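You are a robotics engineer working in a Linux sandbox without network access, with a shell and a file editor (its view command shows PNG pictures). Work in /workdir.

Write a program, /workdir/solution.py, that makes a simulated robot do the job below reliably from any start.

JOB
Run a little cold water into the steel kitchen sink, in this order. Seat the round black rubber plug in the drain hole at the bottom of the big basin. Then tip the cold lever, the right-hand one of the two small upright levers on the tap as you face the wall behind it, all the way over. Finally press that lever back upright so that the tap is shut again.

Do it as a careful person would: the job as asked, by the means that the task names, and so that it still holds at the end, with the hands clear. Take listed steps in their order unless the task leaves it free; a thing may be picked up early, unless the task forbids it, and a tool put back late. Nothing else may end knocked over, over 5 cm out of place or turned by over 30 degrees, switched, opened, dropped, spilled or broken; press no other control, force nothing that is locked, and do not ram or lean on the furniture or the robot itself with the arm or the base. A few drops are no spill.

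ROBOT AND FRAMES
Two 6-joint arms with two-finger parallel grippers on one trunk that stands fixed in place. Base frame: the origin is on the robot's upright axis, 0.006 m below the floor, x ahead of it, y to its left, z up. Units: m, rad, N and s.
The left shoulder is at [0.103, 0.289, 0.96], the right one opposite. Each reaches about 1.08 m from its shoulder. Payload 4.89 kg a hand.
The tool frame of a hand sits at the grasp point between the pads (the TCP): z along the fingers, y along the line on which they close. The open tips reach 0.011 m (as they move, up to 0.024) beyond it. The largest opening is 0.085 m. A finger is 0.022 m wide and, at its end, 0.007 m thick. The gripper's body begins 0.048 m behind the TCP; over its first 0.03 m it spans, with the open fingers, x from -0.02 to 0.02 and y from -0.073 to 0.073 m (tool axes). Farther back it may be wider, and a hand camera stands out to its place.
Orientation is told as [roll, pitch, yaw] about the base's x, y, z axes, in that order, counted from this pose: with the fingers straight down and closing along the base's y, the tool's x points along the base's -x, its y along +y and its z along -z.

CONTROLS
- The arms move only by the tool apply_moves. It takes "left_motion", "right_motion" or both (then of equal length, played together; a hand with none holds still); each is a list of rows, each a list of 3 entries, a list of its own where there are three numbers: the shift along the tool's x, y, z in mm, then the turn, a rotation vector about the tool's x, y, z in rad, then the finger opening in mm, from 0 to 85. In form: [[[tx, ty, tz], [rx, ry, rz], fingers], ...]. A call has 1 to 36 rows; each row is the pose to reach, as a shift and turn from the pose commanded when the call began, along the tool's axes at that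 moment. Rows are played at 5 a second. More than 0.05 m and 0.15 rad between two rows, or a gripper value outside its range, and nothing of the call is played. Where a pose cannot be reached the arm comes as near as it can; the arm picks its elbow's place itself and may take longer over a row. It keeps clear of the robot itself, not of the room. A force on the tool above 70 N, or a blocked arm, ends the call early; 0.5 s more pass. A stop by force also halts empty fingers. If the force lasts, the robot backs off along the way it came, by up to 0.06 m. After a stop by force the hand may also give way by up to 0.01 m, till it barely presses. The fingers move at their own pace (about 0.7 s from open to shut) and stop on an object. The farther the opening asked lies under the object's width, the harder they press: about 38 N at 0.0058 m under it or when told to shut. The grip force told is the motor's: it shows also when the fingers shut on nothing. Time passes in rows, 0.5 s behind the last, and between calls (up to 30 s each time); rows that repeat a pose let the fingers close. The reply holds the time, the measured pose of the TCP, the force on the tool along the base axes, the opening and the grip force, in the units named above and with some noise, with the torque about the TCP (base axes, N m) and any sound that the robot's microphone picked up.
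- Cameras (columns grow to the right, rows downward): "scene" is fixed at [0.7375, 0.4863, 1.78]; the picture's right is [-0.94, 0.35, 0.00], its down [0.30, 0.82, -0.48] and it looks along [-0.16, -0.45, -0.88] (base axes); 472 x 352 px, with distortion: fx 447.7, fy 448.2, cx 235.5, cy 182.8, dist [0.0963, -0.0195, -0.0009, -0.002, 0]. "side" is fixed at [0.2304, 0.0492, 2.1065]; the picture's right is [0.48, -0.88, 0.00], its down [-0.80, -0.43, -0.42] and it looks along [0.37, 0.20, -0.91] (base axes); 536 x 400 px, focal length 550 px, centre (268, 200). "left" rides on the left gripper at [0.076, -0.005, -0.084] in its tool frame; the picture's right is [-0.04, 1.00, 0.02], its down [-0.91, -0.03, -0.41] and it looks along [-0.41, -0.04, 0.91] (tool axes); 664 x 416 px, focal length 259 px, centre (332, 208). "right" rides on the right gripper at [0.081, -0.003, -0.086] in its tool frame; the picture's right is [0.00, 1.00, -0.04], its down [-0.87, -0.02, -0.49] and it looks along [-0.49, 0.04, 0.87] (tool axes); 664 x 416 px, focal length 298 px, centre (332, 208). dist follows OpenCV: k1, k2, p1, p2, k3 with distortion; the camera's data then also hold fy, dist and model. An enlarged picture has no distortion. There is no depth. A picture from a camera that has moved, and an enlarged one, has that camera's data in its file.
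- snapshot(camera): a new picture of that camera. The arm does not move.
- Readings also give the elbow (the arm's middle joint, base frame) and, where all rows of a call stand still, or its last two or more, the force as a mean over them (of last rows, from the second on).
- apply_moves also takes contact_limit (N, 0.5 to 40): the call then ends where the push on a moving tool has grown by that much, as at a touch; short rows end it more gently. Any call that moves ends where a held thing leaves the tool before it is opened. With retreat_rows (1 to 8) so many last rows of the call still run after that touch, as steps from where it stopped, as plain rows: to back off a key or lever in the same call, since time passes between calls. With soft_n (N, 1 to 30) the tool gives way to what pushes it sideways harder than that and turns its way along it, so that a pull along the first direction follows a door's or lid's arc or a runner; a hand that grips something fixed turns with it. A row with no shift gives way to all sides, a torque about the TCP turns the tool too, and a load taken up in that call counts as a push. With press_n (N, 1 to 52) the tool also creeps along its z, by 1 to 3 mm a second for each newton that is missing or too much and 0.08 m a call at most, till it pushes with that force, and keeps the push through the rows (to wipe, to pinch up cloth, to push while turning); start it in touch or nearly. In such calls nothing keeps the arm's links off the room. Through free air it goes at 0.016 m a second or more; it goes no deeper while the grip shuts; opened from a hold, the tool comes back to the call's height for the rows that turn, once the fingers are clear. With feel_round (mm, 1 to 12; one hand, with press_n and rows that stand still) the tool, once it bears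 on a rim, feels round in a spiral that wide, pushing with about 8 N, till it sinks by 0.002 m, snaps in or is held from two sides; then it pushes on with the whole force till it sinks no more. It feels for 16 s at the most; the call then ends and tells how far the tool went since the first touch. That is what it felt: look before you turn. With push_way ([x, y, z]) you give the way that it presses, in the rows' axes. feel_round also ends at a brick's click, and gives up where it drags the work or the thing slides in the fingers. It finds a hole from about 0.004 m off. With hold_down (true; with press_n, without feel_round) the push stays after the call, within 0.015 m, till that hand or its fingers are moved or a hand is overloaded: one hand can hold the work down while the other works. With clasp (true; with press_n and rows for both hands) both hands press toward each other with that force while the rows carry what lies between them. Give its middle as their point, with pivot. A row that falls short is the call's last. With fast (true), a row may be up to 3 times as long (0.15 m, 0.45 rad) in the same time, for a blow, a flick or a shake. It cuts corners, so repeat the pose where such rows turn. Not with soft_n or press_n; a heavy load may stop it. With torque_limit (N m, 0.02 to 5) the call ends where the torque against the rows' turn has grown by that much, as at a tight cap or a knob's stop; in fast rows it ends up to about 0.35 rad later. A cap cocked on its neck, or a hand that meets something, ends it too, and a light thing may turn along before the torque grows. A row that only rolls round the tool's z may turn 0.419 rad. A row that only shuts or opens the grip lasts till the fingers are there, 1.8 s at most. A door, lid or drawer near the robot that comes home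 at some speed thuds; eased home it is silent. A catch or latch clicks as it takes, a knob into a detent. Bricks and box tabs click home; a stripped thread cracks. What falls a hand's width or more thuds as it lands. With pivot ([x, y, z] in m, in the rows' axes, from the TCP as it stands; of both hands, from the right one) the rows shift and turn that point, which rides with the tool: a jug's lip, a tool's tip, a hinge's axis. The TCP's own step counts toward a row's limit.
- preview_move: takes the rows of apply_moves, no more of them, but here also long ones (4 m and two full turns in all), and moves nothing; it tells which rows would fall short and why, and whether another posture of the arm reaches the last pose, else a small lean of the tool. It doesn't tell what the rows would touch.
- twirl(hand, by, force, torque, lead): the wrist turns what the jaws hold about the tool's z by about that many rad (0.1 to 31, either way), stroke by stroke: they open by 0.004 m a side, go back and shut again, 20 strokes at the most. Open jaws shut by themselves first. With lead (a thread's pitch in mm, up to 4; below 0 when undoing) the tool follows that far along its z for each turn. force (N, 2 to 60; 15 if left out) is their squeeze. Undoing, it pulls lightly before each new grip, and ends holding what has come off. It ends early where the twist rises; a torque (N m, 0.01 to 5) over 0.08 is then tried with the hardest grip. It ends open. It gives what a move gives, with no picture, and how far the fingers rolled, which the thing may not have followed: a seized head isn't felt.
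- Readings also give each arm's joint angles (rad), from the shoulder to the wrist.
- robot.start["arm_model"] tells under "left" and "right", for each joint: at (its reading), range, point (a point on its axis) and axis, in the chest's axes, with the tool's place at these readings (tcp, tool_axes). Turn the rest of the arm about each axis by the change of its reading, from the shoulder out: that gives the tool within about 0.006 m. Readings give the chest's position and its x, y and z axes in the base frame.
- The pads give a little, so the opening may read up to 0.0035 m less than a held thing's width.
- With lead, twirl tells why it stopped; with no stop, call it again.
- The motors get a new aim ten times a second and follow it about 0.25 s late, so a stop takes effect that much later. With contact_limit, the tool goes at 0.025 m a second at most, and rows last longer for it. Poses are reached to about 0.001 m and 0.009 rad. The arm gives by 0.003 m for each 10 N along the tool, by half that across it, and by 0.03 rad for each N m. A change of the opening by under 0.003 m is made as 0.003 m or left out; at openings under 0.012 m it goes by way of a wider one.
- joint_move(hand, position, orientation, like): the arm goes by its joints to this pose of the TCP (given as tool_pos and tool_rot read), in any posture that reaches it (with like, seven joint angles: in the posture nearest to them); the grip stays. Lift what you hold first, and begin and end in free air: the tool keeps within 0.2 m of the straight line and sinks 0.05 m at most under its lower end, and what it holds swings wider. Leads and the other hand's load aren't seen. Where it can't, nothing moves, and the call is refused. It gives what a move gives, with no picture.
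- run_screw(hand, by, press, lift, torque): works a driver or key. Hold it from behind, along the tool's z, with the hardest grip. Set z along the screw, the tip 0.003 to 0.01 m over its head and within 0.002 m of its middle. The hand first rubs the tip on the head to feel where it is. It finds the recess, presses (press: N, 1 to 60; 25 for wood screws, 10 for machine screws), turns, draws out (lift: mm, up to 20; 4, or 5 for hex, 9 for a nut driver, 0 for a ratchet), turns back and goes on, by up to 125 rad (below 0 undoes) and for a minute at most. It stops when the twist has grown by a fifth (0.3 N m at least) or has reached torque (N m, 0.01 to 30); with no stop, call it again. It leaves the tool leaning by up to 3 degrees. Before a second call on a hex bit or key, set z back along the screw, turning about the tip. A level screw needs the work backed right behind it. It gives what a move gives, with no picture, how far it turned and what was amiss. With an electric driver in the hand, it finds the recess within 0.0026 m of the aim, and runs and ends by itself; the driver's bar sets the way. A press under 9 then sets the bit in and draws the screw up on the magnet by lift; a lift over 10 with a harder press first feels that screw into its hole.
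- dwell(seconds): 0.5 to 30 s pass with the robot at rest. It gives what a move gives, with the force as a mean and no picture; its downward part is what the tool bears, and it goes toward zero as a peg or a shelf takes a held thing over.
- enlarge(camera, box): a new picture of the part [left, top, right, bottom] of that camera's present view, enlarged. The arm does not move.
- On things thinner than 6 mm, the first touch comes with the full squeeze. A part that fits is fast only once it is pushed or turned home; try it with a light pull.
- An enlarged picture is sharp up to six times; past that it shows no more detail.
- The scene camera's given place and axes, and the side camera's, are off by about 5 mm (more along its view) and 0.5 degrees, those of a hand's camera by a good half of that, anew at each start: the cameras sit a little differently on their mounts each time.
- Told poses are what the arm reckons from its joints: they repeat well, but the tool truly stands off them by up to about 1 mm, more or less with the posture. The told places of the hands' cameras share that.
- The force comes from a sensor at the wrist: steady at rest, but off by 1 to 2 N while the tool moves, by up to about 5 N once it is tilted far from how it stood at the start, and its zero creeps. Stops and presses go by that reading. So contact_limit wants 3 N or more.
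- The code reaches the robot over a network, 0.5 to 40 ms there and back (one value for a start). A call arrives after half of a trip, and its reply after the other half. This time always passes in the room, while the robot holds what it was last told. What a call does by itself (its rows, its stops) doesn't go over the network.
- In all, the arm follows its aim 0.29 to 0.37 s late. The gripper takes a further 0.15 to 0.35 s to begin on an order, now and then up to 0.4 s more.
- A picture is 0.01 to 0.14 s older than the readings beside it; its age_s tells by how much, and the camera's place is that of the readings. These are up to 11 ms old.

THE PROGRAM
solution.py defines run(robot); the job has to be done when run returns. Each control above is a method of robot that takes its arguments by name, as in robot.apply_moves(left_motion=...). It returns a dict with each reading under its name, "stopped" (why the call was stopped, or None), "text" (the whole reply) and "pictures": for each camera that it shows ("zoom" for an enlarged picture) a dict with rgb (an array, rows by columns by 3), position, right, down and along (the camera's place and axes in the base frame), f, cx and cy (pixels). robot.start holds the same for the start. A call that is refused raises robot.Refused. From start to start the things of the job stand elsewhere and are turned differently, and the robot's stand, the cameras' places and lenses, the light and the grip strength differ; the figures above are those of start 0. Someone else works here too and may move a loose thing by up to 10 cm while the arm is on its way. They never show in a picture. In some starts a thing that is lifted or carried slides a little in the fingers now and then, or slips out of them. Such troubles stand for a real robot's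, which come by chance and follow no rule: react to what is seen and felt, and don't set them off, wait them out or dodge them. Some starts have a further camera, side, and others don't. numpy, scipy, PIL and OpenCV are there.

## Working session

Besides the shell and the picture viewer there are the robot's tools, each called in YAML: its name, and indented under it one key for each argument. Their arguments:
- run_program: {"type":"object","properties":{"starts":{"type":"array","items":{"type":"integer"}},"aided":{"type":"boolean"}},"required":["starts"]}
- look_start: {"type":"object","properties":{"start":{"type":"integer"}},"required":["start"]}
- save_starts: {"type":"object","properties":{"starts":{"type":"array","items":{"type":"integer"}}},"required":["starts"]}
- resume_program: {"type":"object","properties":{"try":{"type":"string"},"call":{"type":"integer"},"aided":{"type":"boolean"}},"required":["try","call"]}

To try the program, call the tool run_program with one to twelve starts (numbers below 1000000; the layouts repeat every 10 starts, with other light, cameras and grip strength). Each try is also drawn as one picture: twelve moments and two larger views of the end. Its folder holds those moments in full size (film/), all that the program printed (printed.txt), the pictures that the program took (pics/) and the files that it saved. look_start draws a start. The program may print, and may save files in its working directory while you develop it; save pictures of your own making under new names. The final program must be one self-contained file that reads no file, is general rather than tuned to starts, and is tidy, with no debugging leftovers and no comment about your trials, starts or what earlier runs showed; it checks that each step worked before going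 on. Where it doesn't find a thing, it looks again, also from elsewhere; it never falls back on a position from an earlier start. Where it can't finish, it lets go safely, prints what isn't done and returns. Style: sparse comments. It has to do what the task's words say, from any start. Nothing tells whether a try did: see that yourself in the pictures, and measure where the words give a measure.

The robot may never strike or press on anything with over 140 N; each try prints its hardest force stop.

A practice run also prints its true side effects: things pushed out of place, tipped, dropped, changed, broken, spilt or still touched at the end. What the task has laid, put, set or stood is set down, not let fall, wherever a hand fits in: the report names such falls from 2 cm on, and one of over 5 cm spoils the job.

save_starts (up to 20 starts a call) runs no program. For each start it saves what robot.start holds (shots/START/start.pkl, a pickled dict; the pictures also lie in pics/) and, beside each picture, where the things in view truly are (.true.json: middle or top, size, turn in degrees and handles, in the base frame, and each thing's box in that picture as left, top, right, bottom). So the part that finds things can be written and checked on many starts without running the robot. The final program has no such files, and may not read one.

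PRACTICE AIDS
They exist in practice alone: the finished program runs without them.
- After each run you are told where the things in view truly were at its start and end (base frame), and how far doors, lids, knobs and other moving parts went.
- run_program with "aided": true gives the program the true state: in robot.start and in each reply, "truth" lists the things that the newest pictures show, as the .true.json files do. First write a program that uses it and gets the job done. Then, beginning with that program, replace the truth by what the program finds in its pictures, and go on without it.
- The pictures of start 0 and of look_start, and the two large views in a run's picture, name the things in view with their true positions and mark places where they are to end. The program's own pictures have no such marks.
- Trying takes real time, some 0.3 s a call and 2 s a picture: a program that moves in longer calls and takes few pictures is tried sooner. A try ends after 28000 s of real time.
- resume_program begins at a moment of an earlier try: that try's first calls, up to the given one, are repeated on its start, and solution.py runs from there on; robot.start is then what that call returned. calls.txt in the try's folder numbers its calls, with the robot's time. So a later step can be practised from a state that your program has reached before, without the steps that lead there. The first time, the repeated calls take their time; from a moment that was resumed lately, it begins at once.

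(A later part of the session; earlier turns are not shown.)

View /workdir/dev/s.png

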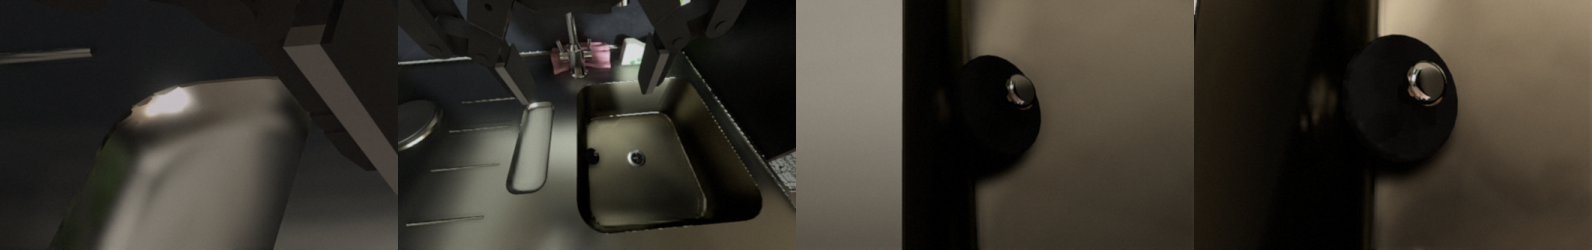

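```bash
cd /workdir && cat dev/main.py
```

```text
"""Plug the kitchen sink, then open and shut the cold tap, all with the left hand."""
import cv2
import numpy as np
from scipy.optimize import least_squares, minimize
from scipy.spatial.transform import Rotation as Rot

UP = np.array([0.0, 0.0, 1.0])
LEVEL = np.eye(3)[:2]
DOWN = np.diag([-1.0, 1.0, -1.0])
USUAL_WORKTOP = 0.9

# The sink's shape in its own frame: origin on the drain, x toward the wall, y left, z up.
TOP = 0.1487
BASIN = (0.0, -0.001), (0.177, 0.160), 0.05
TRAY = (0.0085, 0.2563), (0.1155, 0.0395), 0.029
TRAY_FLOOR = 0.135
RIBS = (0.146, 0.05, -0.045, -0.14)
FRONT, RIGHT, LEDGE = -0.233, -0.2, 0.21
TAP = np.array([0.2299, 0.153, 0.2075])
LEVER_ROOT = np.array([-0.001, -0.0345, 0.013])
LEVER_TIP = np.array([-0.004, -0.0405, 0.045])
LEVER_RADIUS = 0.0042
LEVER_OPEN = 75
PLUG_RADIUS, PLUG_FACE, PLUG_SKIRT = 0.026, 0.008, 0.003
KNOB_RADIUS, KNOB_HEIGHT = 0.0087, 0.0214
OVERTURNED_TILT, OVERTURNED_HEIGHT = np.radians(135), 0.0205
PLUG_SURE = 0.45
FINGER_REACH = 0.0225
WIDE, PINCH, FORK = 0.085, 0.04, 0.028


class Trouble(Exception):
    pass


def rot(axis, angle):
    return Rot.from_euler(axis, angle).as_matrix()


def unit(v):
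    return v / (np.linalg.norm(v, axis=-1, keepdims=True) + 1e-12)


def attitude(heading=0.0, lean=0.0, roll=0.0):
    """Tool axes with the fingers leaning from straight down toward the heading."""
    return rot('z', heading) @ rot('y', -lean) @ rot('z', roll) @ DOWN


def outside(shape, points):
    """Signed distance in plan from a rounded rectangle."""
    centre, half, radius = shape
    q = np.abs(points[..., :2] - centre) - half + radius
    return np.linalg.norm(np.maximum(q, 0), axis=-1) + np.minimum(q.max(-1), 0) - radius


def surface(points):
    return np.select([outside(BASIN, points) < 0, outside(TRAY, points) < 0], [0.0, TRAY_FLOOR], TOP)


def grid(xs, ys):
    return np.stack(np.meshgrid(xs, ys), -1).reshape(-1, 2)


# An outline is an array of rows [x, y, z, tangent x, tangent y, tangent z].

def stroke(a, b, step=0.002):
    a, b = np.array(a, float), np.array(b, float)
    n = max(2, int(np.linalg.norm(b - a) / step))
    return np.hstack([a + np.outer((np.arange(n) + 0.5) / n, b - a), np.tile(unit(b - a), (n, 1))])


def arc(centre, radius, start=0.0, span=2 * np.pi, step=0.003):
    n = max(4, int(radius * span / step))
    a = start + span * (np.arange(n) + 0.5) / n
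    return np.hstack([centre + radius * np.c_[np.cos(a), np.sin(a), 0 * a], np.c_[-np.sin(a), np.cos(a), 0 * a]])


def moved(outline, turn, shift=0.0):
    return np.hstack([outline[:, :3] @ turn.T + shift, outline[:, 3:] @ turn.T])


def rim(shape, step=0.004):
    centre, half, r = shape
    sides = []
    for k in range(4):
        a, b = half[k % 2], half[1 - k % 2]
        side = np.vstack([stroke([a, r - b, 0], [a, b - r, 0], step), arc([a - r, b - r, 0], r, 0, np.pi / 2, step)])
        sides.append(moved(side, rot('z', k * np.pi / 2), [*centre, TOP]))
    return np.vstack(sides)


def rod(a, b, radius, eye):
    side = radius * unit(np.cross(b - a, a - eye))
    return np.vstack([stroke(a + side, b + side), stroke(a - side, b - side)])


def drain_outline():
    return np.vstack([arc([0, 0, 0], 0.0269), arc([0, 0, 0.0004], 0.019)])


def lever_turn(degrees):
    return rot('y', -np.radians(degrees))


def lever_outline(eye, degrees=0.0, mirror=1):
    root, tip = (TAP + lever_turn(degrees) @ p * [1, mirror, 1] for p in (LEVER_ROOT, LEVER_TIP))
    return rod(root, tip, LEVER_RADIUS, eye)


def tap_outline(eye):
    facing = np.arctan2(*(eye - TAP)[[1, 0]])
    creases = [arc(TAP + h * UP, r, facing - 1.4, 2.8, 0.0015)
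               for h, r in ((-0.0533, 0.0266), (0.0227, 0.0206), (0.0355, 0.009))]
    return np.vstack(creases + [rod(TAP - 0.05 * UP, TAP - 0.02 * UP, 0.02, eye),
                                rod(TAP + 0.036 * UP, TAP + 0.07 * UP, 0.0085, eye),
                                lever_outline(eye), lever_outline(eye, mirror=-1)])


PLUG_RIM = arc(PLUG_FACE * UP, PLUG_RADIUS, step=0.004)
PLUG_INSIDE = arc(PLUG_FACE * UP, 0.02, step=0.005)
KNOB_RIM = arc(KNOB_HEIGHT * UP, KNOB_RADIUS, step=0.0025)
KNOB_INSIDE = arc(KNOB_HEIGHT * UP, 0.005)


def plug_outline(eye):
    outline = PLUG_RIM.copy()
    outline[outline[:, :2] @ eye[:2] * eye[2] > 0, 2] = PLUG_SKIRT
    return outline


def edge_field(rgb, sigma, floor):
    """Per pixel: the doubled-angle edge direction, saturating with contrast, and the log brightness."""
    g = np.log(cv2.GaussianBlur(rgb.astype(np.float32), (0, 0), sigma) + 12)
    gx, gy = cv2.Sobel(g, -1, 1, 0) * sigma / 8, cv2.Sobel(g, -1, 0, 1) * sigma / 8
    norm = (np.sqrt((gx * gx + gy * gy).mean(2)) + floor) ** 2
    return np.dstack([(gx * gx - gy * gy).mean(2) / norm, (2 * gx * gy).mean(2) / norm, g.mean(2)])


def across(tangent):
    """The doubled-angle direction that edge_field shows on an edge with this tangent."""
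    x, y = tangent[..., 0], tangent[..., 1]
    return np.stack([y * y - x * x, -2 * x * y], -1)


def search(score, place, basis, radius, step):
    """Coarse-to-fine search of a plane for the place with the best score."""
    for _ in range(3):
        span = np.arange(-radius, radius + 1e-6, step)
        places = place + grid(span, span) @ basis
        scores = score(places, max(step, 0.0015))
        place, radius, step = places[scores.argmax()], step * 4 / 3, step / 3
    return place, scores.max()


def polish(score, size, steps):
    """Local search from zero over parameters of order one, on ever sharper edges."""
    x = np.zeros(size)
    for step in steps:
        fit = minimize(lambda x: -score(x, step), x, method='Nelder-Mead',
                       options=dict(initial_simplex=x + np.eye(size + 1, size), xatol=0.05, fatol=0.001, maxfev=250))
        x = fit.x
    return x, -fit.fun


class View:
    """A picture of the hand camera, with the camera placed in the sink's frame."""

    def __init__(self, picture, tool, state):
        self.rgb, self.f, self.tool = picture['rgb'], picture['f'], tool
        self.centre = np.array([picture['cx'], picture['cy']]) - 0.5
        self.told_eye = np.array(picture['position'])
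        self.told_axes = np.array([picture['right'], picture['down'], picture['along']]).T
        self.fields = {}
        self.place(state)

    def place(self, state):
        back = rot('z', -state[3])
        self.eye = back @ (self.told_eye + self.tool @ state[4:7] - state[:3])
        self.axes = back @ Rot.from_rotvec(self.tool @ state[7:]).as_matrix() @ self.told_axes
        return self

    def project(self, points):
        d = (points - self.eye) @ self.axes
        return self.centre + self.f * d[..., :2] / np.maximum(d[..., 2:], 1e-3)

    def bearing(self, point):
        x, y, depth = (point - self.eye) @ self.axes
        return np.array([x / depth, y / depth, depth])

    def scale(self, point):
        return self.f / max((point - self.eye) @ self.axes[:, 2], 0.05)

    def trace(self, outline, shifts, step):
        """Mean edge agreement and the log brightnesses along the outline, for each shift of it."""
        sigma = round(max(1.0, 0.6 * step * self.scale(shifts.mean(0) + outline[:, :3].mean(0))) * 2) / 2
        if sigma not in self.fields:
            self.fields[sigma] = edge_field(self.rgb, sigma, 0.02)
        points = shifts[:, None] + outline[:, :3]
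        pixels = self.project(points)
        tangent = unit(self.project(points + 1e-4 * outline[:, 3:]) - pixels)
        seen = cv2.remap(self.fields[sigma], pixels.astype(np.float32), None, cv2.INTER_LINEAR)
        return (seen[..., :2] * across(tangent)).sum(-1).mean(1), seen[..., 2]

    def plug_score(self, feet, step, turn=np.eye(3)):
        eye = (self.eye - feet.mean(0)) @ turn
        (edge, _), (clutter, dark), (knob, _), (_, bright) = (
            self.trace(moved(part, turn), feet, step) for part in (plug_outline(eye), PLUG_INSIDE, KNOB_RIM, KNOB_INSIDE))
        return 0.5 * edge + 0.3 * knob - 0.3 * np.abs(clutter) + 0.2 * np.tanh(bright.mean(1) - dark.mean(1))

    def fit_plug(self, guess, radius):
        """The plug's foot, its axis and the score of the fit."""
        foot, _ = search(self.plug_score, guess, LEVEL, radius, 0.002)
        frame = np.array([*LEVEL, 4 * unit(self.eye - foot)]) * 0.001

        def pose(x):
            return foot + x[:3] @ frame, Rot.from_rotvec([0.08 * x[3], 0.08 * x[4], 0]).as_matrix()

        def score(x, step):
            place, turn = pose(x)
            return self.plug_score(place[None], step, turn)[0] - 0.002 * x[2:] @ x[2:]

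        x, best = polish(score, 5, (0.0016, 0.0007))
        place, turn = pose(x)
        return place, turn[:, 2], best


def fit_overturned(views, guess):
    """Disc centre, knob heading and score of a plug that lies on its knob on the basin's floor."""
    inner = np.vstack([arc([0, 0, 0], radius, step=0.007) for radius in (0.006, 0.018)])
    outer = arc([0, 0, 0], 0.035, step=0.01)

    def score(centres, step, heading):
        turn = rot('z', heading) @ rot('y', OVERTURNED_TILT)
        feet, total = centres - PLUG_FACE / 2 * turn[:, 2], 0.0
        for view in views:
            edge, _ = view.trace(moved(plug_outline((view.eye - feet.mean(0)) @ turn), turn), feet, step)
            dark, around = (view.trace(moved(part, turn), centres, step)[1] for part in (inner, outer))
            contrast = np.tanh(3 * (around - dark.mean(1, keepdims=True))).mean(1)
            total = total + 0.7 * edge + 0.3 * contrast - dark.std(1)
        return total / len(views)

    places = guess + grid(*[np.arange(-0.02, 0.021, 0.002)] * 2) @ LEVEL
    headings = np.radians(np.arange(-180, 180, 15))
    scores = np.array([score(places, 0.002, heading) for heading in headings])
    i, j = np.unravel_index(scores.argmax(), scores.shape)
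    x, best = polish(lambda x, step: score(places[j:j + 1] + 0.002 * x[:3], step, headings[i] + 0.1 * x[3])[0], 4, (0.0015,))
    return places[j] + 0.002 * x[:3], headings[i] + 0.1 * x[3], best


class Sink:
    """The sink's pose (x, y, z, yaw), fitted together with the hand camera's mounting error."""
    SPREAD = np.array([0.02] * 3 + [0.05] + [0.004] * 3 + [0.005] * 3)

    def __init__(self, origin, yaw):
        self.state = self.first = np.r_[origin, yaw, np.zeros(6)]
        self.sightings = []

    def to_base(self, place, axes):
        turn = rot('z', self.state[3])
        return self.state[:3] + turn @ place, turn @ axes

    def from_base(self, place, axes):
        back = rot('z', -self.state[3])
        return back @ (place - self.state[:3]), back @ axes

    def misfit(self, state):
        misses = np.array([(view.place(state).bearing(point) - seen) / noise
                           for view, point, seen, noise in self.sightings])
        misses /= (1 + (misses ** 2).sum(1, keepdims=True) / 9) ** 0.35
        return np.r_[misses.ravel(), (state - self.first) / self.SPREAD]

    def sight(self, view, outline, radius, noise, least=0.25):
        """Find the outline in the view and refine the fit with it; tells whether it was there."""
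        point, sideways = outline[:, :3].mean(0), view.axes.T[:2]
        shift, _ = search(lambda *where: view.trace(outline, *where)[0], np.zeros(3), sideways, radius, 0.0015)
        frame = np.array([*0.0006 * sideways, 0.012 * (point + shift - view.eye)])
        x, score = polish(lambda x, step: view.trace(outline, (shift + x @ frame)[None], step)[0][0], 3, (0.0012, noise))
        if score < least:
            return False
        seen = view.bearing(point + shift + x @ frame)
        self.sightings.append((view, point, seen, np.array([noise / seen[2], noise / seen[2], 0.008 * seen[2]])))
        self.state = least_squares(self.misfit, self.state, x_scale=self.SPREAD).x
        view.place(self.state)
        return True


def plan_edges(picture, points):
    """The picture's edge field, resampled onto a level grid of points in the base frame."""
    d = points - picture['position']
    depth = np.maximum(d @ picture['along'], 1e-3)
    x, y = d @ picture['right'] / depth, d @ picture['down'] / depth
    k1, k2, p1, p2, k3 = picture.get('dist', np.zeros(5))
    r2 = np.minimum(x * x + y * y, 1.4 if 'dist' in picture else 3.0)
    gain = 1 + r2 * (k1 + r2 * (k2 + r2 * k3)) + 2 * p1 * y + 2 * p2 * x
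    pixels = np.dstack([picture['cx'] + picture['f'] * (x * gain + p2 * r2),
                        picture['cy'] + picture.get('fy', picture['f']) * (y * gain + p1 * r2)]) - 0.5
    last = np.array(picture['rgb'].shape[1::-1]) - 1
    shown = (r2 < r2.max()) & (pixels > 0).all(-1) & (pixels < last).all(-1)
    plan = cv2.remap(picture['rgb'], np.clip(pixels, 0, last).astype(np.float32), None, cv2.INTER_LINEAR)
    return edge_field(plan, 1.0, 0.025)[..., :2] * shown[..., None]


def find_sink(pictures):
    """Match the worktop's pattern of edges against plan views; None unless one place stands out."""
    cell = 0.004
    xs, ys = np.arange(0.1, 1.5, cell), np.arange(-1.0, 1.7, cell)
    points = np.stack(np.broadcast_arrays(xs[None], ys[:, None], USUAL_WORKTOP), -1)
    field = sum(plan_edges(picture, points) for picture in pictures)
    field = cv2.GaussianBlur(field, (0, 0), 1.5) - cv2.GaussianBlur(field, (0, 0), 8)
    pattern = np.vstack([rim(BASIN), rim(TRAY), stroke([FRONT, RIGHT, 0], [FRONT, 0.6, 0], 2 * cell),
                         stroke([FRONT, RIGHT, 0], [0.3, RIGHT, 0], 2 * cell)]
                        + [stroke([x, 0.32, 0], [x, 0.45, 0], cell) for x in RIBS])
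    yaws, scores = np.radians(np.arange(-30, 31, 2)), []
    for yaw in yaws:
        turned = moved(pattern, rot('z', yaw))
        cells = np.round(turned[:, :2] / cell).astype(int)
        anchor = -cells.min(0)
        columns, rows = (cells + anchor).T
        kernel = np.zeros((rows.max() + 1, columns.max() + 1, 2), np.float32)
        np.add.at(kernel, (rows, columns), across(turned[:, 3:]) / len(pattern))
        scores.append(sum(cv2.filter2D(field[..., k], -1, kernel[..., k], anchor=tuple(anchor.tolist()),
                                       borderType=cv2.BORDER_CONSTANT) for k in (0, 1)))
    scores = np.array(scores)
    k, i, j = np.unravel_index(scores.argmax(), scores.shape)
    best = scores[k, i, j]
    scores[:, max(0, i - 10):i + 10, max(0, j - 10):j + 10] = 0
    return Sink([xs[j], ys[i], USUAL_WORKTOP - TOP], yaws[k]) if best > 1.25 * scores.max() else None


# Spheres [x, y, z, radius]: the hand in its tool frame, the spout relative to the tap.
HAND = np.array([[0, 0.026, 0.005, 0.013], [0, -0.026, 0.005, 0.013], [0, 0.05, -0.07, 0.024], [0, -0.05, -0.07, 0.024],
                 [0.08, 0, -0.098, 0.026], [-0.01, 0, -0.1, 0.052], [0, 0, -0.17, 0.045], [0, 0, -0.245, 0.07]])
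SPOUT = np.array([[-0.09, -0.099, 0.145, 0.015], [-0.087, -0.096, 0.185, 0.02], [-0.065, -0.07, 0.22, 0.025]])


def clearance(place, axes, shoulder):
    """Least distance of hand and wrist from the basin's walls, the spout and all behind or right of the basin."""
< truncated lines 339-414 >
...ce, axes = min(passed, key=lambda pose: np.linalg.norm(pose[0] - self.place))
                self.aim = (place, axes) if limit else (self.place, self.axes)
                return True
        if not limit and (np.linalg.norm(self.aim[0] - self.place) > 0.0015
                          or np.abs(self.aim[1] - self.axes).max() > 0.012):
            self.aim = self.place, self.axes
        return False


OVERVIEW = np.array([-0.08, 0.12, 0.37]), attitude(0, 0.1)
BASIN_VIEWS = [(np.array([0.0, 0.08, 0.24]), DOWN), (np.array([-0.04, -0.07, 0.24]), DOWN)]
PLUG_VIEWS = [(np.array([-0.025, 0.25, 0.32]), attitude(0, 0.15)), OVERVIEW, *BASIN_VIEWS,
              (np.array([-0.15, 0.15, 0.33]), attitude(0, 0.4))]
DRAIN_VIEWS = [back_from((np.zeros(3), attitude(heading, lean)), distance)
               for heading, lean, distance in ((0, 0.45, 0.25), (-1.1, 0.4, 0.24), (0, 0.1, 0.08), (1.0, 0, 0.2))]
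TAP_VIEWS = [back_from((TAP + [0, 0.02, 0.04], attitude(heading, 0.85)), distance)
             for heading, distance in ((0.0, 0.18), (-0.25, 0.15))]
MIDWAY = np.array([-0.06, 0.06, 0.26]), attitude(0, 0.1)
HOLDS = [(abs(lean) + 0.15 * abs(heading), attitude(heading, lean))
         for heading in np.radians(np.arange(-165, 166, 15)) for lean in (0.0, 0.15, 0.3, 0.45, 0.55, -0.15, -0.3)]


class Job:
    """All poses here are in the sink's frame."""

    def __init__(self, robot):
        self.robot, self.left, self.right = robot, Arm(robot, 'left'), Arm(robot, 'right')
        self.sink = self.empty_basin = None
        self.to_do = ['seat the plug', 'tip the cold lever over', 'shut the tap']
        self.way_out = []
        self.shoulder = np.add(robot.start['chest position'], robot.start['arm_model']['left']['point'][1])
        self.camera = robot.start['pictures']['left']
        self.mount = {key: self.camera[key] @ self.left.axes for key in ('right', 'down', 'along')}
        self.mount['position'] = (self.camera['position'] - self.left.place) @ self.left.axes

    def pose(self):
        return self.sink.from_base(self.left.place, self.left.axes)

    def room(self, *poses):
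        shoulder = self.sink.from_base(self.shoulder, DOWN)[0]
        return min(clearance(*pose, shoulder) for pose in in_steps(poses))

    def reaches(self, *poses):
        return self.left.reaches([self.sink.to_base(*pose) for pose in poses])

    def move(self, *poses, grip=None, **how):
        if grip is not None:
            self.left.grip = grip
        return self.left.follow([self.sink.to_base(*pose) for pose in poses] or [self.left.aim], **how)

    def travel(self, *poses, **how):
        self.move(*poses, **how)
        if np.linalg.norm(self.pose()[0] - poses[-1][0]) > 0.02:
            raise Trouble('the arm was held up on its way')

    def look(self, at=None, half_height=0.05):
        """The hand camera's whole view, or an enlargement around a point."""
        if at is None:
            return View(self.robot.snapshot(camera='left')['pictures']['left'], self.left.axes, self.sink.state)
        camera = dict(self.camera, **{key: self.left.axes @ v for key, v in self.mount.items()})
        camera['position'] += self.left.place
        view = View(camera, self.left.axes, self.sink.state)
        size = np.array(view.rgb.shape[1::-1])
        half = size * np.clip(view.scale(at) * half_height / size[1], 1 / 12, 0.49)
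        middle = np.clip(view.project(at), half, size - half)
        reply = self.robot.enlarge(camera='left', box=np.r_[middle - half, middle + half].round().astype(int).tolist())
        return View(reply['pictures']['zoom'], self.left.axes, self.sink.state)

    def locate_sink(self):
        pictures = [p for name, p in self.robot.start['pictures'].items() if name != 'side']
        for heading in (0.0, 0.4, -0.4, None):
            self.sink = find_sink(pictures)
            if self.sink or heading is None:
                break
            for arm, y in ((self.right, -0.22), (self.left, 0.22)):
                arm.follow([(np.array([0.4, y, 1.25]), attitude(heading, 0.6))])
            pictures = [self.robot.snapshot(camera=name)['pictures'][name] for name in self.robot.start['pictures']]
        if not self.sink:
            raise Trouble('no sink in view')
        x, y, _ = self.sink.from_base(*self.right.aim)[0]
        self.right.follow([(self.sink.to_base([min(x, -0.28), side, 0.5], DOWN)[0], DOWN) for side in (y, min(y, -0.3))])
        place, axes = OVERVIEW
        self.travel((np.r_[min(self.pose()[0][0], -0.1), place[1:]], axes), OVERVIEW)
        self.way_out = [MIDWAY]

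    def survey(self):
        """Pin down the drain and the tap from several sides, which also calibrates the camera."""
        self.empty_basin = self.look()
        for shape in (BASIN, TRAY):
            self.sink.sight(self.empty_basin, rim(shape), 0.03, 0.002)
        seen = 0
        for pose in DRAIN_VIEWS:
            if (seen or pose[0][2] > TOP) and self.reaches(pose):
                self.travel(pose, grip=PINCH)
                seen += self.sink.sight(self.look(np.zeros(3)), drain_outline(), 0.012 if seen > 1 else 0.024, 0.0005, 0.3)
        if seen < 2:
            raise Trouble('no drain hole in view')
        self.travel(MIDWAY)
        for pose in TAP_VIEWS:
            if self.reaches(pose):
                self.travel(pose)
                view = self.look(TAP, 0.075)
                if self.sink.sight(view, tap_outline(view.eye), 0.015, 0.0008):
                    return
        raise Trouble('no tap in view')

    def find_plug(self, first_view):
        """Foot and axis of the plug if it stands knob up, else None."""
        places = grid(np.arange(FRONT, LEDGE - PLUG_RADIUS, 0.003), np.arange(RIGHT, 0.46, 0.003))
        places = np.c_[places, surface(places)]
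        for pose in PLUG_VIEWS[first_view:] + PLUG_VIEWS[:first_view]:
            if not self.reaches(pose):
                continue
            self.travel(pose, grip=WIDE)
            view = self.look()
            scores = np.concatenate([view.plug_score(part, 0.003) for part in np.array_split(places, 8)])
            for _ in range(2):
                guess = places[scores.argmax()]
                foot, axis, score = self.look(guess + PLUG_FACE * UP).fit_plug(guess, 0.016)
                if score > PLUG_SURE:
                    return foot, axis
                scores[np.linalg.norm(places - guess, axis=1) < 0.025] = -1
        return None

    def find_overturned(self):
        """Disc centre and knob heading of a plug that has fallen into the basin, where that has darkened."""
        places = grid(*[np.arange(-0.16, 0.16, 0.004)] * 2)
        places = np.insert(places[outside(BASIN, places) < -0.015], 2, OVERTURNED_HEIGHT, 1)
        self.travel(OVERVIEW, grip=WIDE)
        before, now = (view.place(self.sink.state).trace(arc([0, 0, 0], 0.01), places, 0.008)[1].mean(1)
                       for view in (self.empty_basin, self.look()))
        guess = places[np.argmax(before - now)]
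        views = [self.look(guess)]
        for pose in BASIN_VIEWS:
            if self.reaches(pose):
                self.travel(pose)
                views.append(self.look(guess))
        centre, heading, score = fit_overturned(views, guess)
        if score < 0.25:
            raise Trouble('no plug in view')
        return centre, heading

    def best_grasp(self, options):
        """Of (awkwardness, pose) pairs, the best pose that keeps clear and is in reach, else None."""
        rated = [(awkward, self.room(back_from(pose, 0.1), pose), pose) for awkward, pose in options]
        for _, room, pose in sorted(rated, key=lambda r: r[0] + 40 * max(0, 0.02 - r[1])):
            hover, seat = back_from(pose, 0.11), knob_pose(np.zeros(3), UP, pose[1])
            if (room > 0 and self.room(self.pose(), hover, MIDWAY) > 0
                    and self.room(seat, back_from(seat, 0.06), MIDWAY) > 0 and self.reaches(hover, pose, seat)):
                return pose
        return None

    def right_plug(self):
        """Take an overturned plug by its raised edge and tip it onto its foot, or first fetch it from a wall."""
        centre, heading = self.find_overturned()
        side = rot('z', heading)[:, 0]
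        edge = centre + PLUG_RADIUS * unit(side + UP)
        roll = -np.copysign(np.pi / 2, heading)
        pinch = self.best_grasp([(-lean, back_from((edge, attitude(heading, -lean, roll)), FINGER_REACH - 0.017))
                                 for lean in (0.45, 0.3, 0.15, 0.0)])
        if pinch:
            take, opening = pinch, 0.054
            spot, axes = 0.06 * side, attitude(heading, 0.55, roll)
        else:
            take, opening = self.best_grasp([(awkward, back_from((centre, axes), 0.014)) for awkward, axes in HOLDS]), 0.072
            if not take:
                raise Trouble('the plug is out of reach')
            spot, axes = -0.02 * side, take[1]
        self.travel(back_from(take, 0.1), grip=opening)
        self.move(back_from(take, 0.035))
        if self.move(take, step=0.004, limit=5):
            self.move(back_from(self.pose(), 0.003))
        self.move(grip=0.0)
        self.move((self.pose()[0] + 0.035 * UP, take[1]), (spot + 0.08 * UP, axes), step=0.02)
        if self.left.opening > 0.003:
            self.move((spot + 0.025 * UP, axes), step=0.002, limit=4)
        self.move(grip=opening)
        self.move(back_from(self.pose(), 0.08), step=0.01)

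    def pick_plug(self, foot, axis):
        grasp = self.best_grasp([(awkward, knob_pose(foot, axis, axes)) for awkward, axes in HOLDS])
        if not grasp:
            return False
        axes = grasp[1]
        for height in (0.1, 0.04, 0.04, 0.04):
            hover = back_from(knob_pose(foot, axis, axes), height)
            if self.room(hover) < 0 or not self.reaches(hover):
                return False
            self.travel(hover, grip=PINCH)
            self.way_out = [back_from(hover, 0.1 - height), MIDWAY]
            expected = foot
            foot, axis, score = self.look(foot + PLUG_FACE * UP, 0.06).fit_plug(foot, 0.04)
            if score < PLUG_SURE:
                return False
            if height < 0.1 and np.linalg.norm(foot - expected) < 0.008:
                break
        grasp = knob_pose(foot, axis, axes)
        if self.move(back_from(grasp, 0.02), grasp, step=0.004, limit=6):
            self.move(back_from(self.pose(), 0.003))
        self.move(grip=0.0)
        if abs(self.left.opening - 2 * KNOB_RADIUS) > 0.006:
            self.move(grip=PINCH)
            return False
        return True

    def place_plug(self):
        """Carry the plug low to the drain, press it home and let go; tells whether it got there."""
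        place, axes = self.pose()
        seat = knob_pose(np.zeros(3), UP, axes)[0]
        if place[2] > TRAY_FLOOR:
            height = seat[2] + TOP + 0.015
            way = [np.r_[place[:2], max(height, place[2] + 0.01)], np.array([0.0, 0.07, height]), seat + 0.1 * UP]
        else:
            way = [place + 0.015 * UP]
        self.way_out = [MIDWAY]
        stopped = self.move(*[(p, axes) for p in way + [seat + 0.015 * UP]], step=0.025)
        if self.left.opening > 0.008:
            place = self.pose()[0]
            if stopped:
                seat = np.r_[place[:2], surface(place) + seat[2]]
            self.move((seat - 0.018 * UP, axes), step=0.0015, limit=8 if stopped else 30)
        held = self.left.opening > 0.008
        self.move(grip=PINCH)
        self.move(back_from(self.pose(), 0.06))
        return held and not stopped

    def plug_is_seated(self, tolerance):
        view = self.look(PLUG_FACE * UP)
        foot, score = search(view.plug_score, np.zeros(3), LEVEL, 0.016, 0.002)
        return score > PLUG_SURE and np.linalg.norm(foot) < tolerance

    def seat_plug(self):
        for attempt in range(12):
            plug = self.find_plug(attempt % len(PLUG_VIEWS))
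            if not plug:
                self.right_plug()
            elif self.pick_plug(*plug) and self.place_plug() and self.plug_is_seated(0.003 + 0.0004 * attempt):
                self.to_do.remove('seat the plug')
                return
            self.move(*self.way_out)
            self.way_out = [MIDWAY]
        raise Trouble('the plug would not go into the drain')

    def seen_lever_angle(self):
        view = self.look(TAP + 0.01 * UP, 0.065)
        self.sink.sight(view, tap_outline(view.eye), 0.0045, 0.0008)
        return max(range(0, LEVER_OPEN + 1, 3),
                   key=lambda a: view.trace(lever_outline(view.eye, a), np.zeros((1, 3)), 0.001)[0][0])

    def push_lever(self, angle, way):
        """Push the lever along its arc until its stop is felt; gives the angle that the hand got to."""
        stop = LEVER_OPEN if way > 0 else 0
        self.move(lever_pose(angle - 5 * way, way, 0.002),
                  *[lever_pose(a, way) for a in np.arange(angle, stop - 9 * way, 5 * way)], limit=40)
        felt = self.move(*[lever_pose(stop + a * way, way) for a in range(-8, 28, 2)], limit=10)
        place = self.pose()[0]
        angle = min(range(-30, 105), key=lambda a: np.linalg.norm((lever_pose(a, way)[0] - place)[::2]))
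        return np.clip(angle, 0, LEVER_OPEN), felt and abs(angle - stop) < 12

    def work_lever(self):
        stand_off = back_from(lever_pose(0, 1, 0.004), 0.06)
        outer = stand_off[0] - [0.1, 0.03, 0.02], stand_off[1]
        self.travel(MIDWAY, outer, grip=FORK)
        self.way_out = [stand_off, outer, MIDWAY]
        self.travel(stand_off)
        angle = self.seen_lever_angle()
        for _ in range(4):
            entry = lever_pose(angle, 1, 0.005)
            self.travel(back_from(entry, 0.04))
            if not self.move(entry, step=0.005, limit=8):
                if 'tip the cold lever over' in self.to_do:
                    angle, at_stop = self.push_lever(angle, 1)
                    if at_stop:
                        self.to_do.remove('tip the cold lever over')
                angle, at_stop = self.push_lever(angle, -1)
                self.move(lever_pose(angle, -1, 0.005), step=0.005)
            else:
                at_stop = False
            self.travel(back_from(self.pose(), 0.04), stand_off, step=0.015)
            angle = self.seen_lever_angle()
            if at_stop and angle < 8 and self.to_do == ['shut the tap']:
                self.to_do.clear()
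                return
        raise Trouble('the cold lever would not go to its stop')

    def withdraw(self):
        if self.way_out:
            self.move(*self.way_out)
        self.way_out = []


def run(robot):
    job = Job(robot)
    try:
        job.locate_sink()
        job.survey()
        job.seat_plug()
        job.work_lever()
        job.withdraw()
        if not job.plug_is_seated(0.008):
            print('Not confirmed: the plug is no longer seen in the drain.')
    except (Trouble, robot.Refused) as trouble:
        print(f"Not done: {', '.join(job.to_do)} ({trouble}).")
        job.withdraw()
```

```bash
cd /workdir && ls; ls dev; cat dev/build.sh; cat dev/harness.py 2>/dev/null; cat dev/x_drop.py; cat dev/ed.py; cat dev/ks.py
```

```text
dev
pics
runs
shots
solution.py
start0
E.npy
avg.py
build.sh
coarse.py
common.py
d2.py
d3.py
d4.py
dims.py
ed.py
geo.py
geo2.py
hand.py
harness.py
ks.py
lib0.py
lib1.py
m_left.png
m_right.png
m_scene.png
m_side.png
main.py
model.py
mont.py
s.png
s1.png
sheet.py
stands.py
stream.py
summ.py
t1.py
t2.py
t3.py
t4.py
t5.py
tap.py
vis.py
x_drop.py
x_tipped.py
cd /workdir/dev; python - "$@" <<'P'
import sys
h=open('harness.py').read()
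if len(sys.argv)>1: h=h.replace('#EXTRA',open(sys.argv[1]).read())
open('../solution.py','w').write(open('main.py').read()+h)
P


import pickle as _pk, traceback as _tb
_LOG = open('log.txt', 'w'); _KEEP = []; _T = {}; _J = []
np.set_printoptions(suppress=True, precision=4, linewidth=200)
def _log(*a): print(*a, file=_LOG, flush=True)
class _Rec:
    def __init__(s, r):
        s.r, s.start, s.Refused = r, r.start, r.Refused
        for t in r.start.get('truth') or []: _T[t['name']] = t
    def __getattr__(s, name):
        def call(**kw):
            rep = getattr(s.r, name)(**kw)
            for t in rep.get('truth') or []: _T[t['name']] = t
            who = [f.name for f in _tb.extract_stack() if f.name in vars(Job) and f.name not in ('move', 'travel', 'look', 'reaches')]
            who = who[-1] if who else '-'
            j = _J[0]
            if name == 'apply_moves':
                sd = 'left' if 'left_motion' in kw else 'right'
                p = j.sink.from_base(np.array(rep[sd + '_tool_pos']), DOWN)[0] if j.sink else 0
                extra = [l[:90] for l in rep['text'].split('\n') if not l.startswith(('left_', 'right_', 'left joint', 'right joint', 'chest', 'time', 'stopped'))]
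                _log(' ', rep['time_s'], who, sd[0], p, 'F', rep[sd + '_contact_force'], rep[sd + '_opening'], (rep['stopped'] or '')[:75], extra or '')
            elif name == 'preview_move':
                if 'fall short' in rep['text']: _log('  PREVIEW', who, rep['text'][:150])
            else:
                _KEEP.append(dict(tag=who, pic=list(rep['pictures'].values())[0], pos=j.left.place, axes=j.left.axes, T=dict(_T), state=j.sink.state.copy() if j.sink else None))
            return rep
        return call
def _wrap(cls, name, show):
    f = getattr(cls, name)
    def g(*a, **k):
        r = f(*a, **k); show(a, r); return r
    setattr(cls, name, g)
_search = search; _S = [0]
def search(*a):
    _S[0] = _search(*a); return _S[0]
def _sight(a, r):
    s = a[0]; e = ''
    if 'cold tap lever' in _T and 'kitchen plug hole' in _T:
        e = 'holeerr', (1000 * (s.state[:3] - _T['kitchen plug hole']['top'])).round(1), 'taperr', (1000 * (s.to_base(TAP, DOWN)[0] - _T['cold tap lever']['pivot'])).round(1)
    _log('SIGHT', len(_KEEP) - 1, r, (1000 * _S[0][0]).round(1), round(_S[0][1], 2), *e)
def _plug(a, r):
    e = ''
    if 'sink plug' in _T:
        t = _T['sink plug']; e = 'knoberr', (1000 * (_J[0].sink.to_base(r[0] + KNOB_HEIGHT * r[1], DOWN)[0] - t['handles'][0])).round(1), 'tilt', t['tilt']
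    _log('PLUG', len(_KEEP) - 1, r[0], r[1].round(2), round(r[2], 2), *e)
_wrap(Job, '__init__', lambda a, r: _J.append(a[0]))
_wrap(Sink, 'sight', _sight); _wrap(View, 'fit_plug', _plug)
for _n in ('pick_plug', 'place_plug', 'plug_is_seated', 'seen_lever_angle', 'push_lever'):
    _wrap(Job, _n, lambda a, r, n=_n: _log('STEP', n, r, _T.get('cold tap lever', {}).get('now') if n == 'seen_lever_angle' else (_S[0], (np.array(_T['sink plug']['centre']) - _T['kitchen plug hole']['top']) if _T else '') if n == 'plug_is_seated' else ''))
_wrap(Job, 'best_grasp', lambda a, r: _log('STEP grasp', r and (r[1][:, 2].round(2), r[1][:, 0].round(2), round(a[0].room(r), 3))))
_fo = fit_overturned
def fit_overturned(v, g):
    r = _fo(v, g); e = ''
    if _T:
        t = _T['sink plug']; f = lambda p: _J[0].sink.from_base(np.array(p), DOWN)[0]; ax = unit(f(t['handles'][0]) - f(t['centre']))
        e = 'true', f(t['centre']) - .0085 * ax, round(np.degrees(np.arctan2(ax[1], ax[0]))), t['tilt']
    _log('OVER', len(_KEEP) - 1, g, r[0], round(np.degrees(r[1])), round(r[2], 2), *e); return r
#EXTRA
_run = run
def run(robot):
    try: _run(_Rec(robot))
    finally:
        _log('END', _J[0].to_do, _J[0].sink.state if _J[0].sink else None); _pk.dump(_KEEP, open('keep.pkl', 'wb'))
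_offs = [0.012, 0.006, 0.009, 0.013]
_place = Job.place_plug
def _drop(self):
    if not _offs: return _place(self)
    p, R = self.pose(); h = 0.034 + TOP + 0.015
    self.move((np.r_[p[:2] * (1 if p[2] > .1 else .7), h], R), (np.array([0.01, 0.159 - _offs.pop(0), h]), R))
    self.move(grip=PINCH)
    self.way_out = [MIDWAY]
    return False
Job.place_plug = _drop
_fs = find_sink; _n = [0]
def find_sink(p):
    r = _fs(p); _n[0] += 1; _log('STEP find_sink', r and r.state[:4])
    return r if _n[0] > 3 else None
s=open('/workdir/dev/main.py').read()
def rep(a,b):
    global s
    assert s.count(a)==1,(a,s.count(a));s=s.replace(a,b)
def between(a,b,new):
    global s
    i=s.index(a);j=s.index(b,i);s=s[:i]+new+s[j:]
def save(): open('/workdir/dev/main.py','w').write(s)
import sys,pickle,cv2,numpy as np,glob,os
tags=sys.argv[1].split(',');n=int(sys.argv[2]);s=float(sys.argv[3]);ims=[]
for d in sys.argv[4:]:
    for k in pickle.load(open(d+'/keep.pkl','rb')):
        if k['tag'] in tags:
            im=cv2.resize(k['pic']['rgb'][::-1,::-1,::-1].copy(),None,fx=s,fy=s,interpolation=cv2.INTER_AREA)
            cv2.putText(im,d.split('start')[-1]+' '+k['tag'],(3,12),0,.4,(0,255,255));ims.append(im)
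while len(ims)%n: ims.append(0*ims[0])
cv2.imwrite('/workdir/dev/s.png',np.vstack([np.hstack(ims[i:i+n]) for i in range(0,len(ims),n)]))
```

```bash
cd /workdir && sed -n 332,425p dev/main.py; ls runs | tail -30
```

```text
                 [0.08, 0, -0.098, 0.026], [-0.01, 0, -0.1, 0.052], [0, 0, -0.17, 0.045], [0, 0, -0.245, 0.07]])
SPOUT = np.array([[-0.09, -0.099, 0.145, 0.015], [-0.087, -0.096, 0.185, 0.02], [-0.065, -0.07, 0.22, 0.025]])


def clearance(place, axes, shoulder):
    """Least distance of hand and wrist from the basin's walls, the spout and all behind or right of the basin."""
    centres = place + HAND[:, :3] @ axes.T
    left = unit(np.cross(UP, centres[-1] - shoulder))
    joint = centres[-1] + 0.1 * unit(np.cross(left, axes[:, 2]))
    centres, radii = np.vstack([centres, joint, joint + 0.06 * left, joint + 0.12 * left]), np.r_[HAND[:, 3], [0.06] * 3]
    walls = np.hypot(np.maximum(-outside(BASIN, centres), 0), np.maximum(centres[:, 2] - TOP, 0))
    walls[:2] = 1.0
    spout = (np.linalg.norm(centres[:, None] - TAP - SPOUT[:, :3], axis=2) - SPOUT[:, 3]).min(1)
    return (np.min([walls, spout, LEDGE - centres[:, 0], centres[:, 1] - RIGHT], 0) - radii).min()


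def back_from(pose, distance):
    place, axes = pose
    return place - distance * axes[:, 2], axes


def in_steps(poses, step=0.04):
    """Straight lines through the poses, cut into short steps."""
    path = [poses[0]]
    for (start, frame), (place, axes) in zip(poses, poses[1:]):
        turn = Rot.from_matrix(frame.T @ axes).as_rotvec()
        n = int(max(np.linalg.norm(place - start) / step, np.linalg.norm(turn) / 0.13)) + 1
        path += [(start + t * (place - start), frame @ Rot.from_rotvec(t * turn).as_matrix())
                 for t in np.arange(1, n + 1) / n]
    return path


def knob_pose(foot, axis, axes):
    """The pose that has the knob between the fingertips, with their corners clear of the rubber."""
    return back_from((foot + KNOB_HEIGHT * axis, axes), 0.0125 + 0.008 * np.hypot(*axes[:2, 2]))


def lever_pose(degrees, way, slack=0.0):
    """The half-open fingers as a fork on the lever's tip, about to open (way 1) or shut it (way -1)."""
    t = np.clip(degrees / 40, 0, 1)
    axes = attitude(-np.radians(25 + 7 * t), np.radians(50 + 5 * t), -np.pi / 2)
    along = lever_turn(degrees) @ unit(LEVER_TIP - LEVER_ROOT)
    pad = way * axes[:, 1]
    touch = TAP + lever_turn(degrees) @ LEVER_TIP + LEVER_RADIUS * unit(pad - (pad @ along) * along)
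    fingertip = touch + 0.009 * (axes[:, 2] if pad @ along > 0 else -along)
    return fingertip - pad * (FORK / 2 - slack) - FINGER_REACH * axes[:, 2] - 0.002 * axes[:, 0], axes


class Arm:
    def __init__(self, robot, side):
        self.robot, self.side = robot, side
        self.read(robot.start)
        self.grip = min(0.085, self.opening)
        self.aim = self.place, self.axes

    def read(self, reply):
        self.place = np.array(reply[self.side + '_tool_pos'], float)
        self.axes = Rot.from_euler('xyz', reply[self.side + '_tool_rot']).as_matrix() @ DOWN
        self.opening = reply[self.side + '_opening']

    def motion(self, poses):
        start, frame = self.aim
        return {self.side + '_motion': [[(1000 * (place - start) @ frame).tolist(),
                                         Rot.from_matrix(frame.T @ axes).as_rotvec().tolist(), 1000 * self.grip]
                                        for place, axes in poses]}

    def reaches(self, poses):
        return 'fall short' not in self.robot.preview_move(**self.motion(poses))['text']

    def follow(self, poses, step=0.04, limit=None):
        """Move in straight lines through the poses; tells whether the move was stopped."""
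        path = in_steps([self.aim, *poses], step)
        for i in range(1, len(path), 36):
            part = path[i:i + 36]
            reply = self.robot.apply_moves(**self.motion(part), **({'contact_limit': limit} if limit else {}))
            self.read(reply)
            self.aim = part[-1]
            if reply['stopped']:
                # The commanded pose is left on the path, as far along as the tool got.
                passed = [(a + t * (b - a), axes) for (a, _), (b, axes) in zip(path[i - 1:], part)
                          for t in np.linspace(0, 1, 40)]
                place, axes = min(passed, key=lambda pose: np.linalg.norm(pose[0] - self.place))
                self.aim = (place, axes) if limit else (self.place, self.axes)
                return True
        if not limit and (np.linalg.norm(self.aim[0] - self.place) > 0.0015
                          or np.abs(self.aim[1] - self.axes).max() > 0.012):
            self.aim = self.place, self.axes
        return False


OVERVIEW = np.array([-0.08, 0.12, 0.37]), attitude(0, 0.1)
BASIN_VIEWS = [(np.array([0.0, 0.08, 0.24]), DOWN), (np.array([-0.04, -0.07, 0.24]), DOWN)]
PLUG_VIEWS = [(np.array([-0.025, 0.25, 0.32]), attitude(0, 0.15)), OVERVIEW, *BASIN_VIEWS,
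              (np.array([-0.15, 0.15, 0.33]), attitude(0, 0.4))]
002_start0
010_start10
011_start10
012_start1
012_start18
012_start46
012_start7
013_start2
013_start23
013_start46
014_start30
014_start35
015_start30
015_start35
016_start30
016_start35
017_start30
017_start35
017_start44
018_start36
018_start51
018_start65
```

```bash
cd /workdir && sh dev/build.sh && tail -12 solution.py
```

```text
def fit_overturned(v, g):
    r = _fo(v, g); e = ''
    if _T:
        t = _T['sink plug']; f = lambda p: _J[0].sink.from_base(np.array(p), DOWN)[0]; ax = unit(f(t['handles'][0]) - f(t['centre']))
        e = 'true', f(t['centre']) - .0085 * ax, round(np.degrees(np.arctan2(ax[1], ax[0]))), t['tilt']
    _log('OVER', len(_KEEP) - 1, g, r[0], round(np.degrees(r[1])), round(r[2], 2), *e); return r
#EXTRA
_run = run
def run(robot):
    try: _run(_Rec(robot))
    finally:
        _log('END', _J[0].to_do, _J[0].sink.state if _J[0].sink else None); _pk.dump(_KEEP, open('keep.pkl', 'wb'))
```

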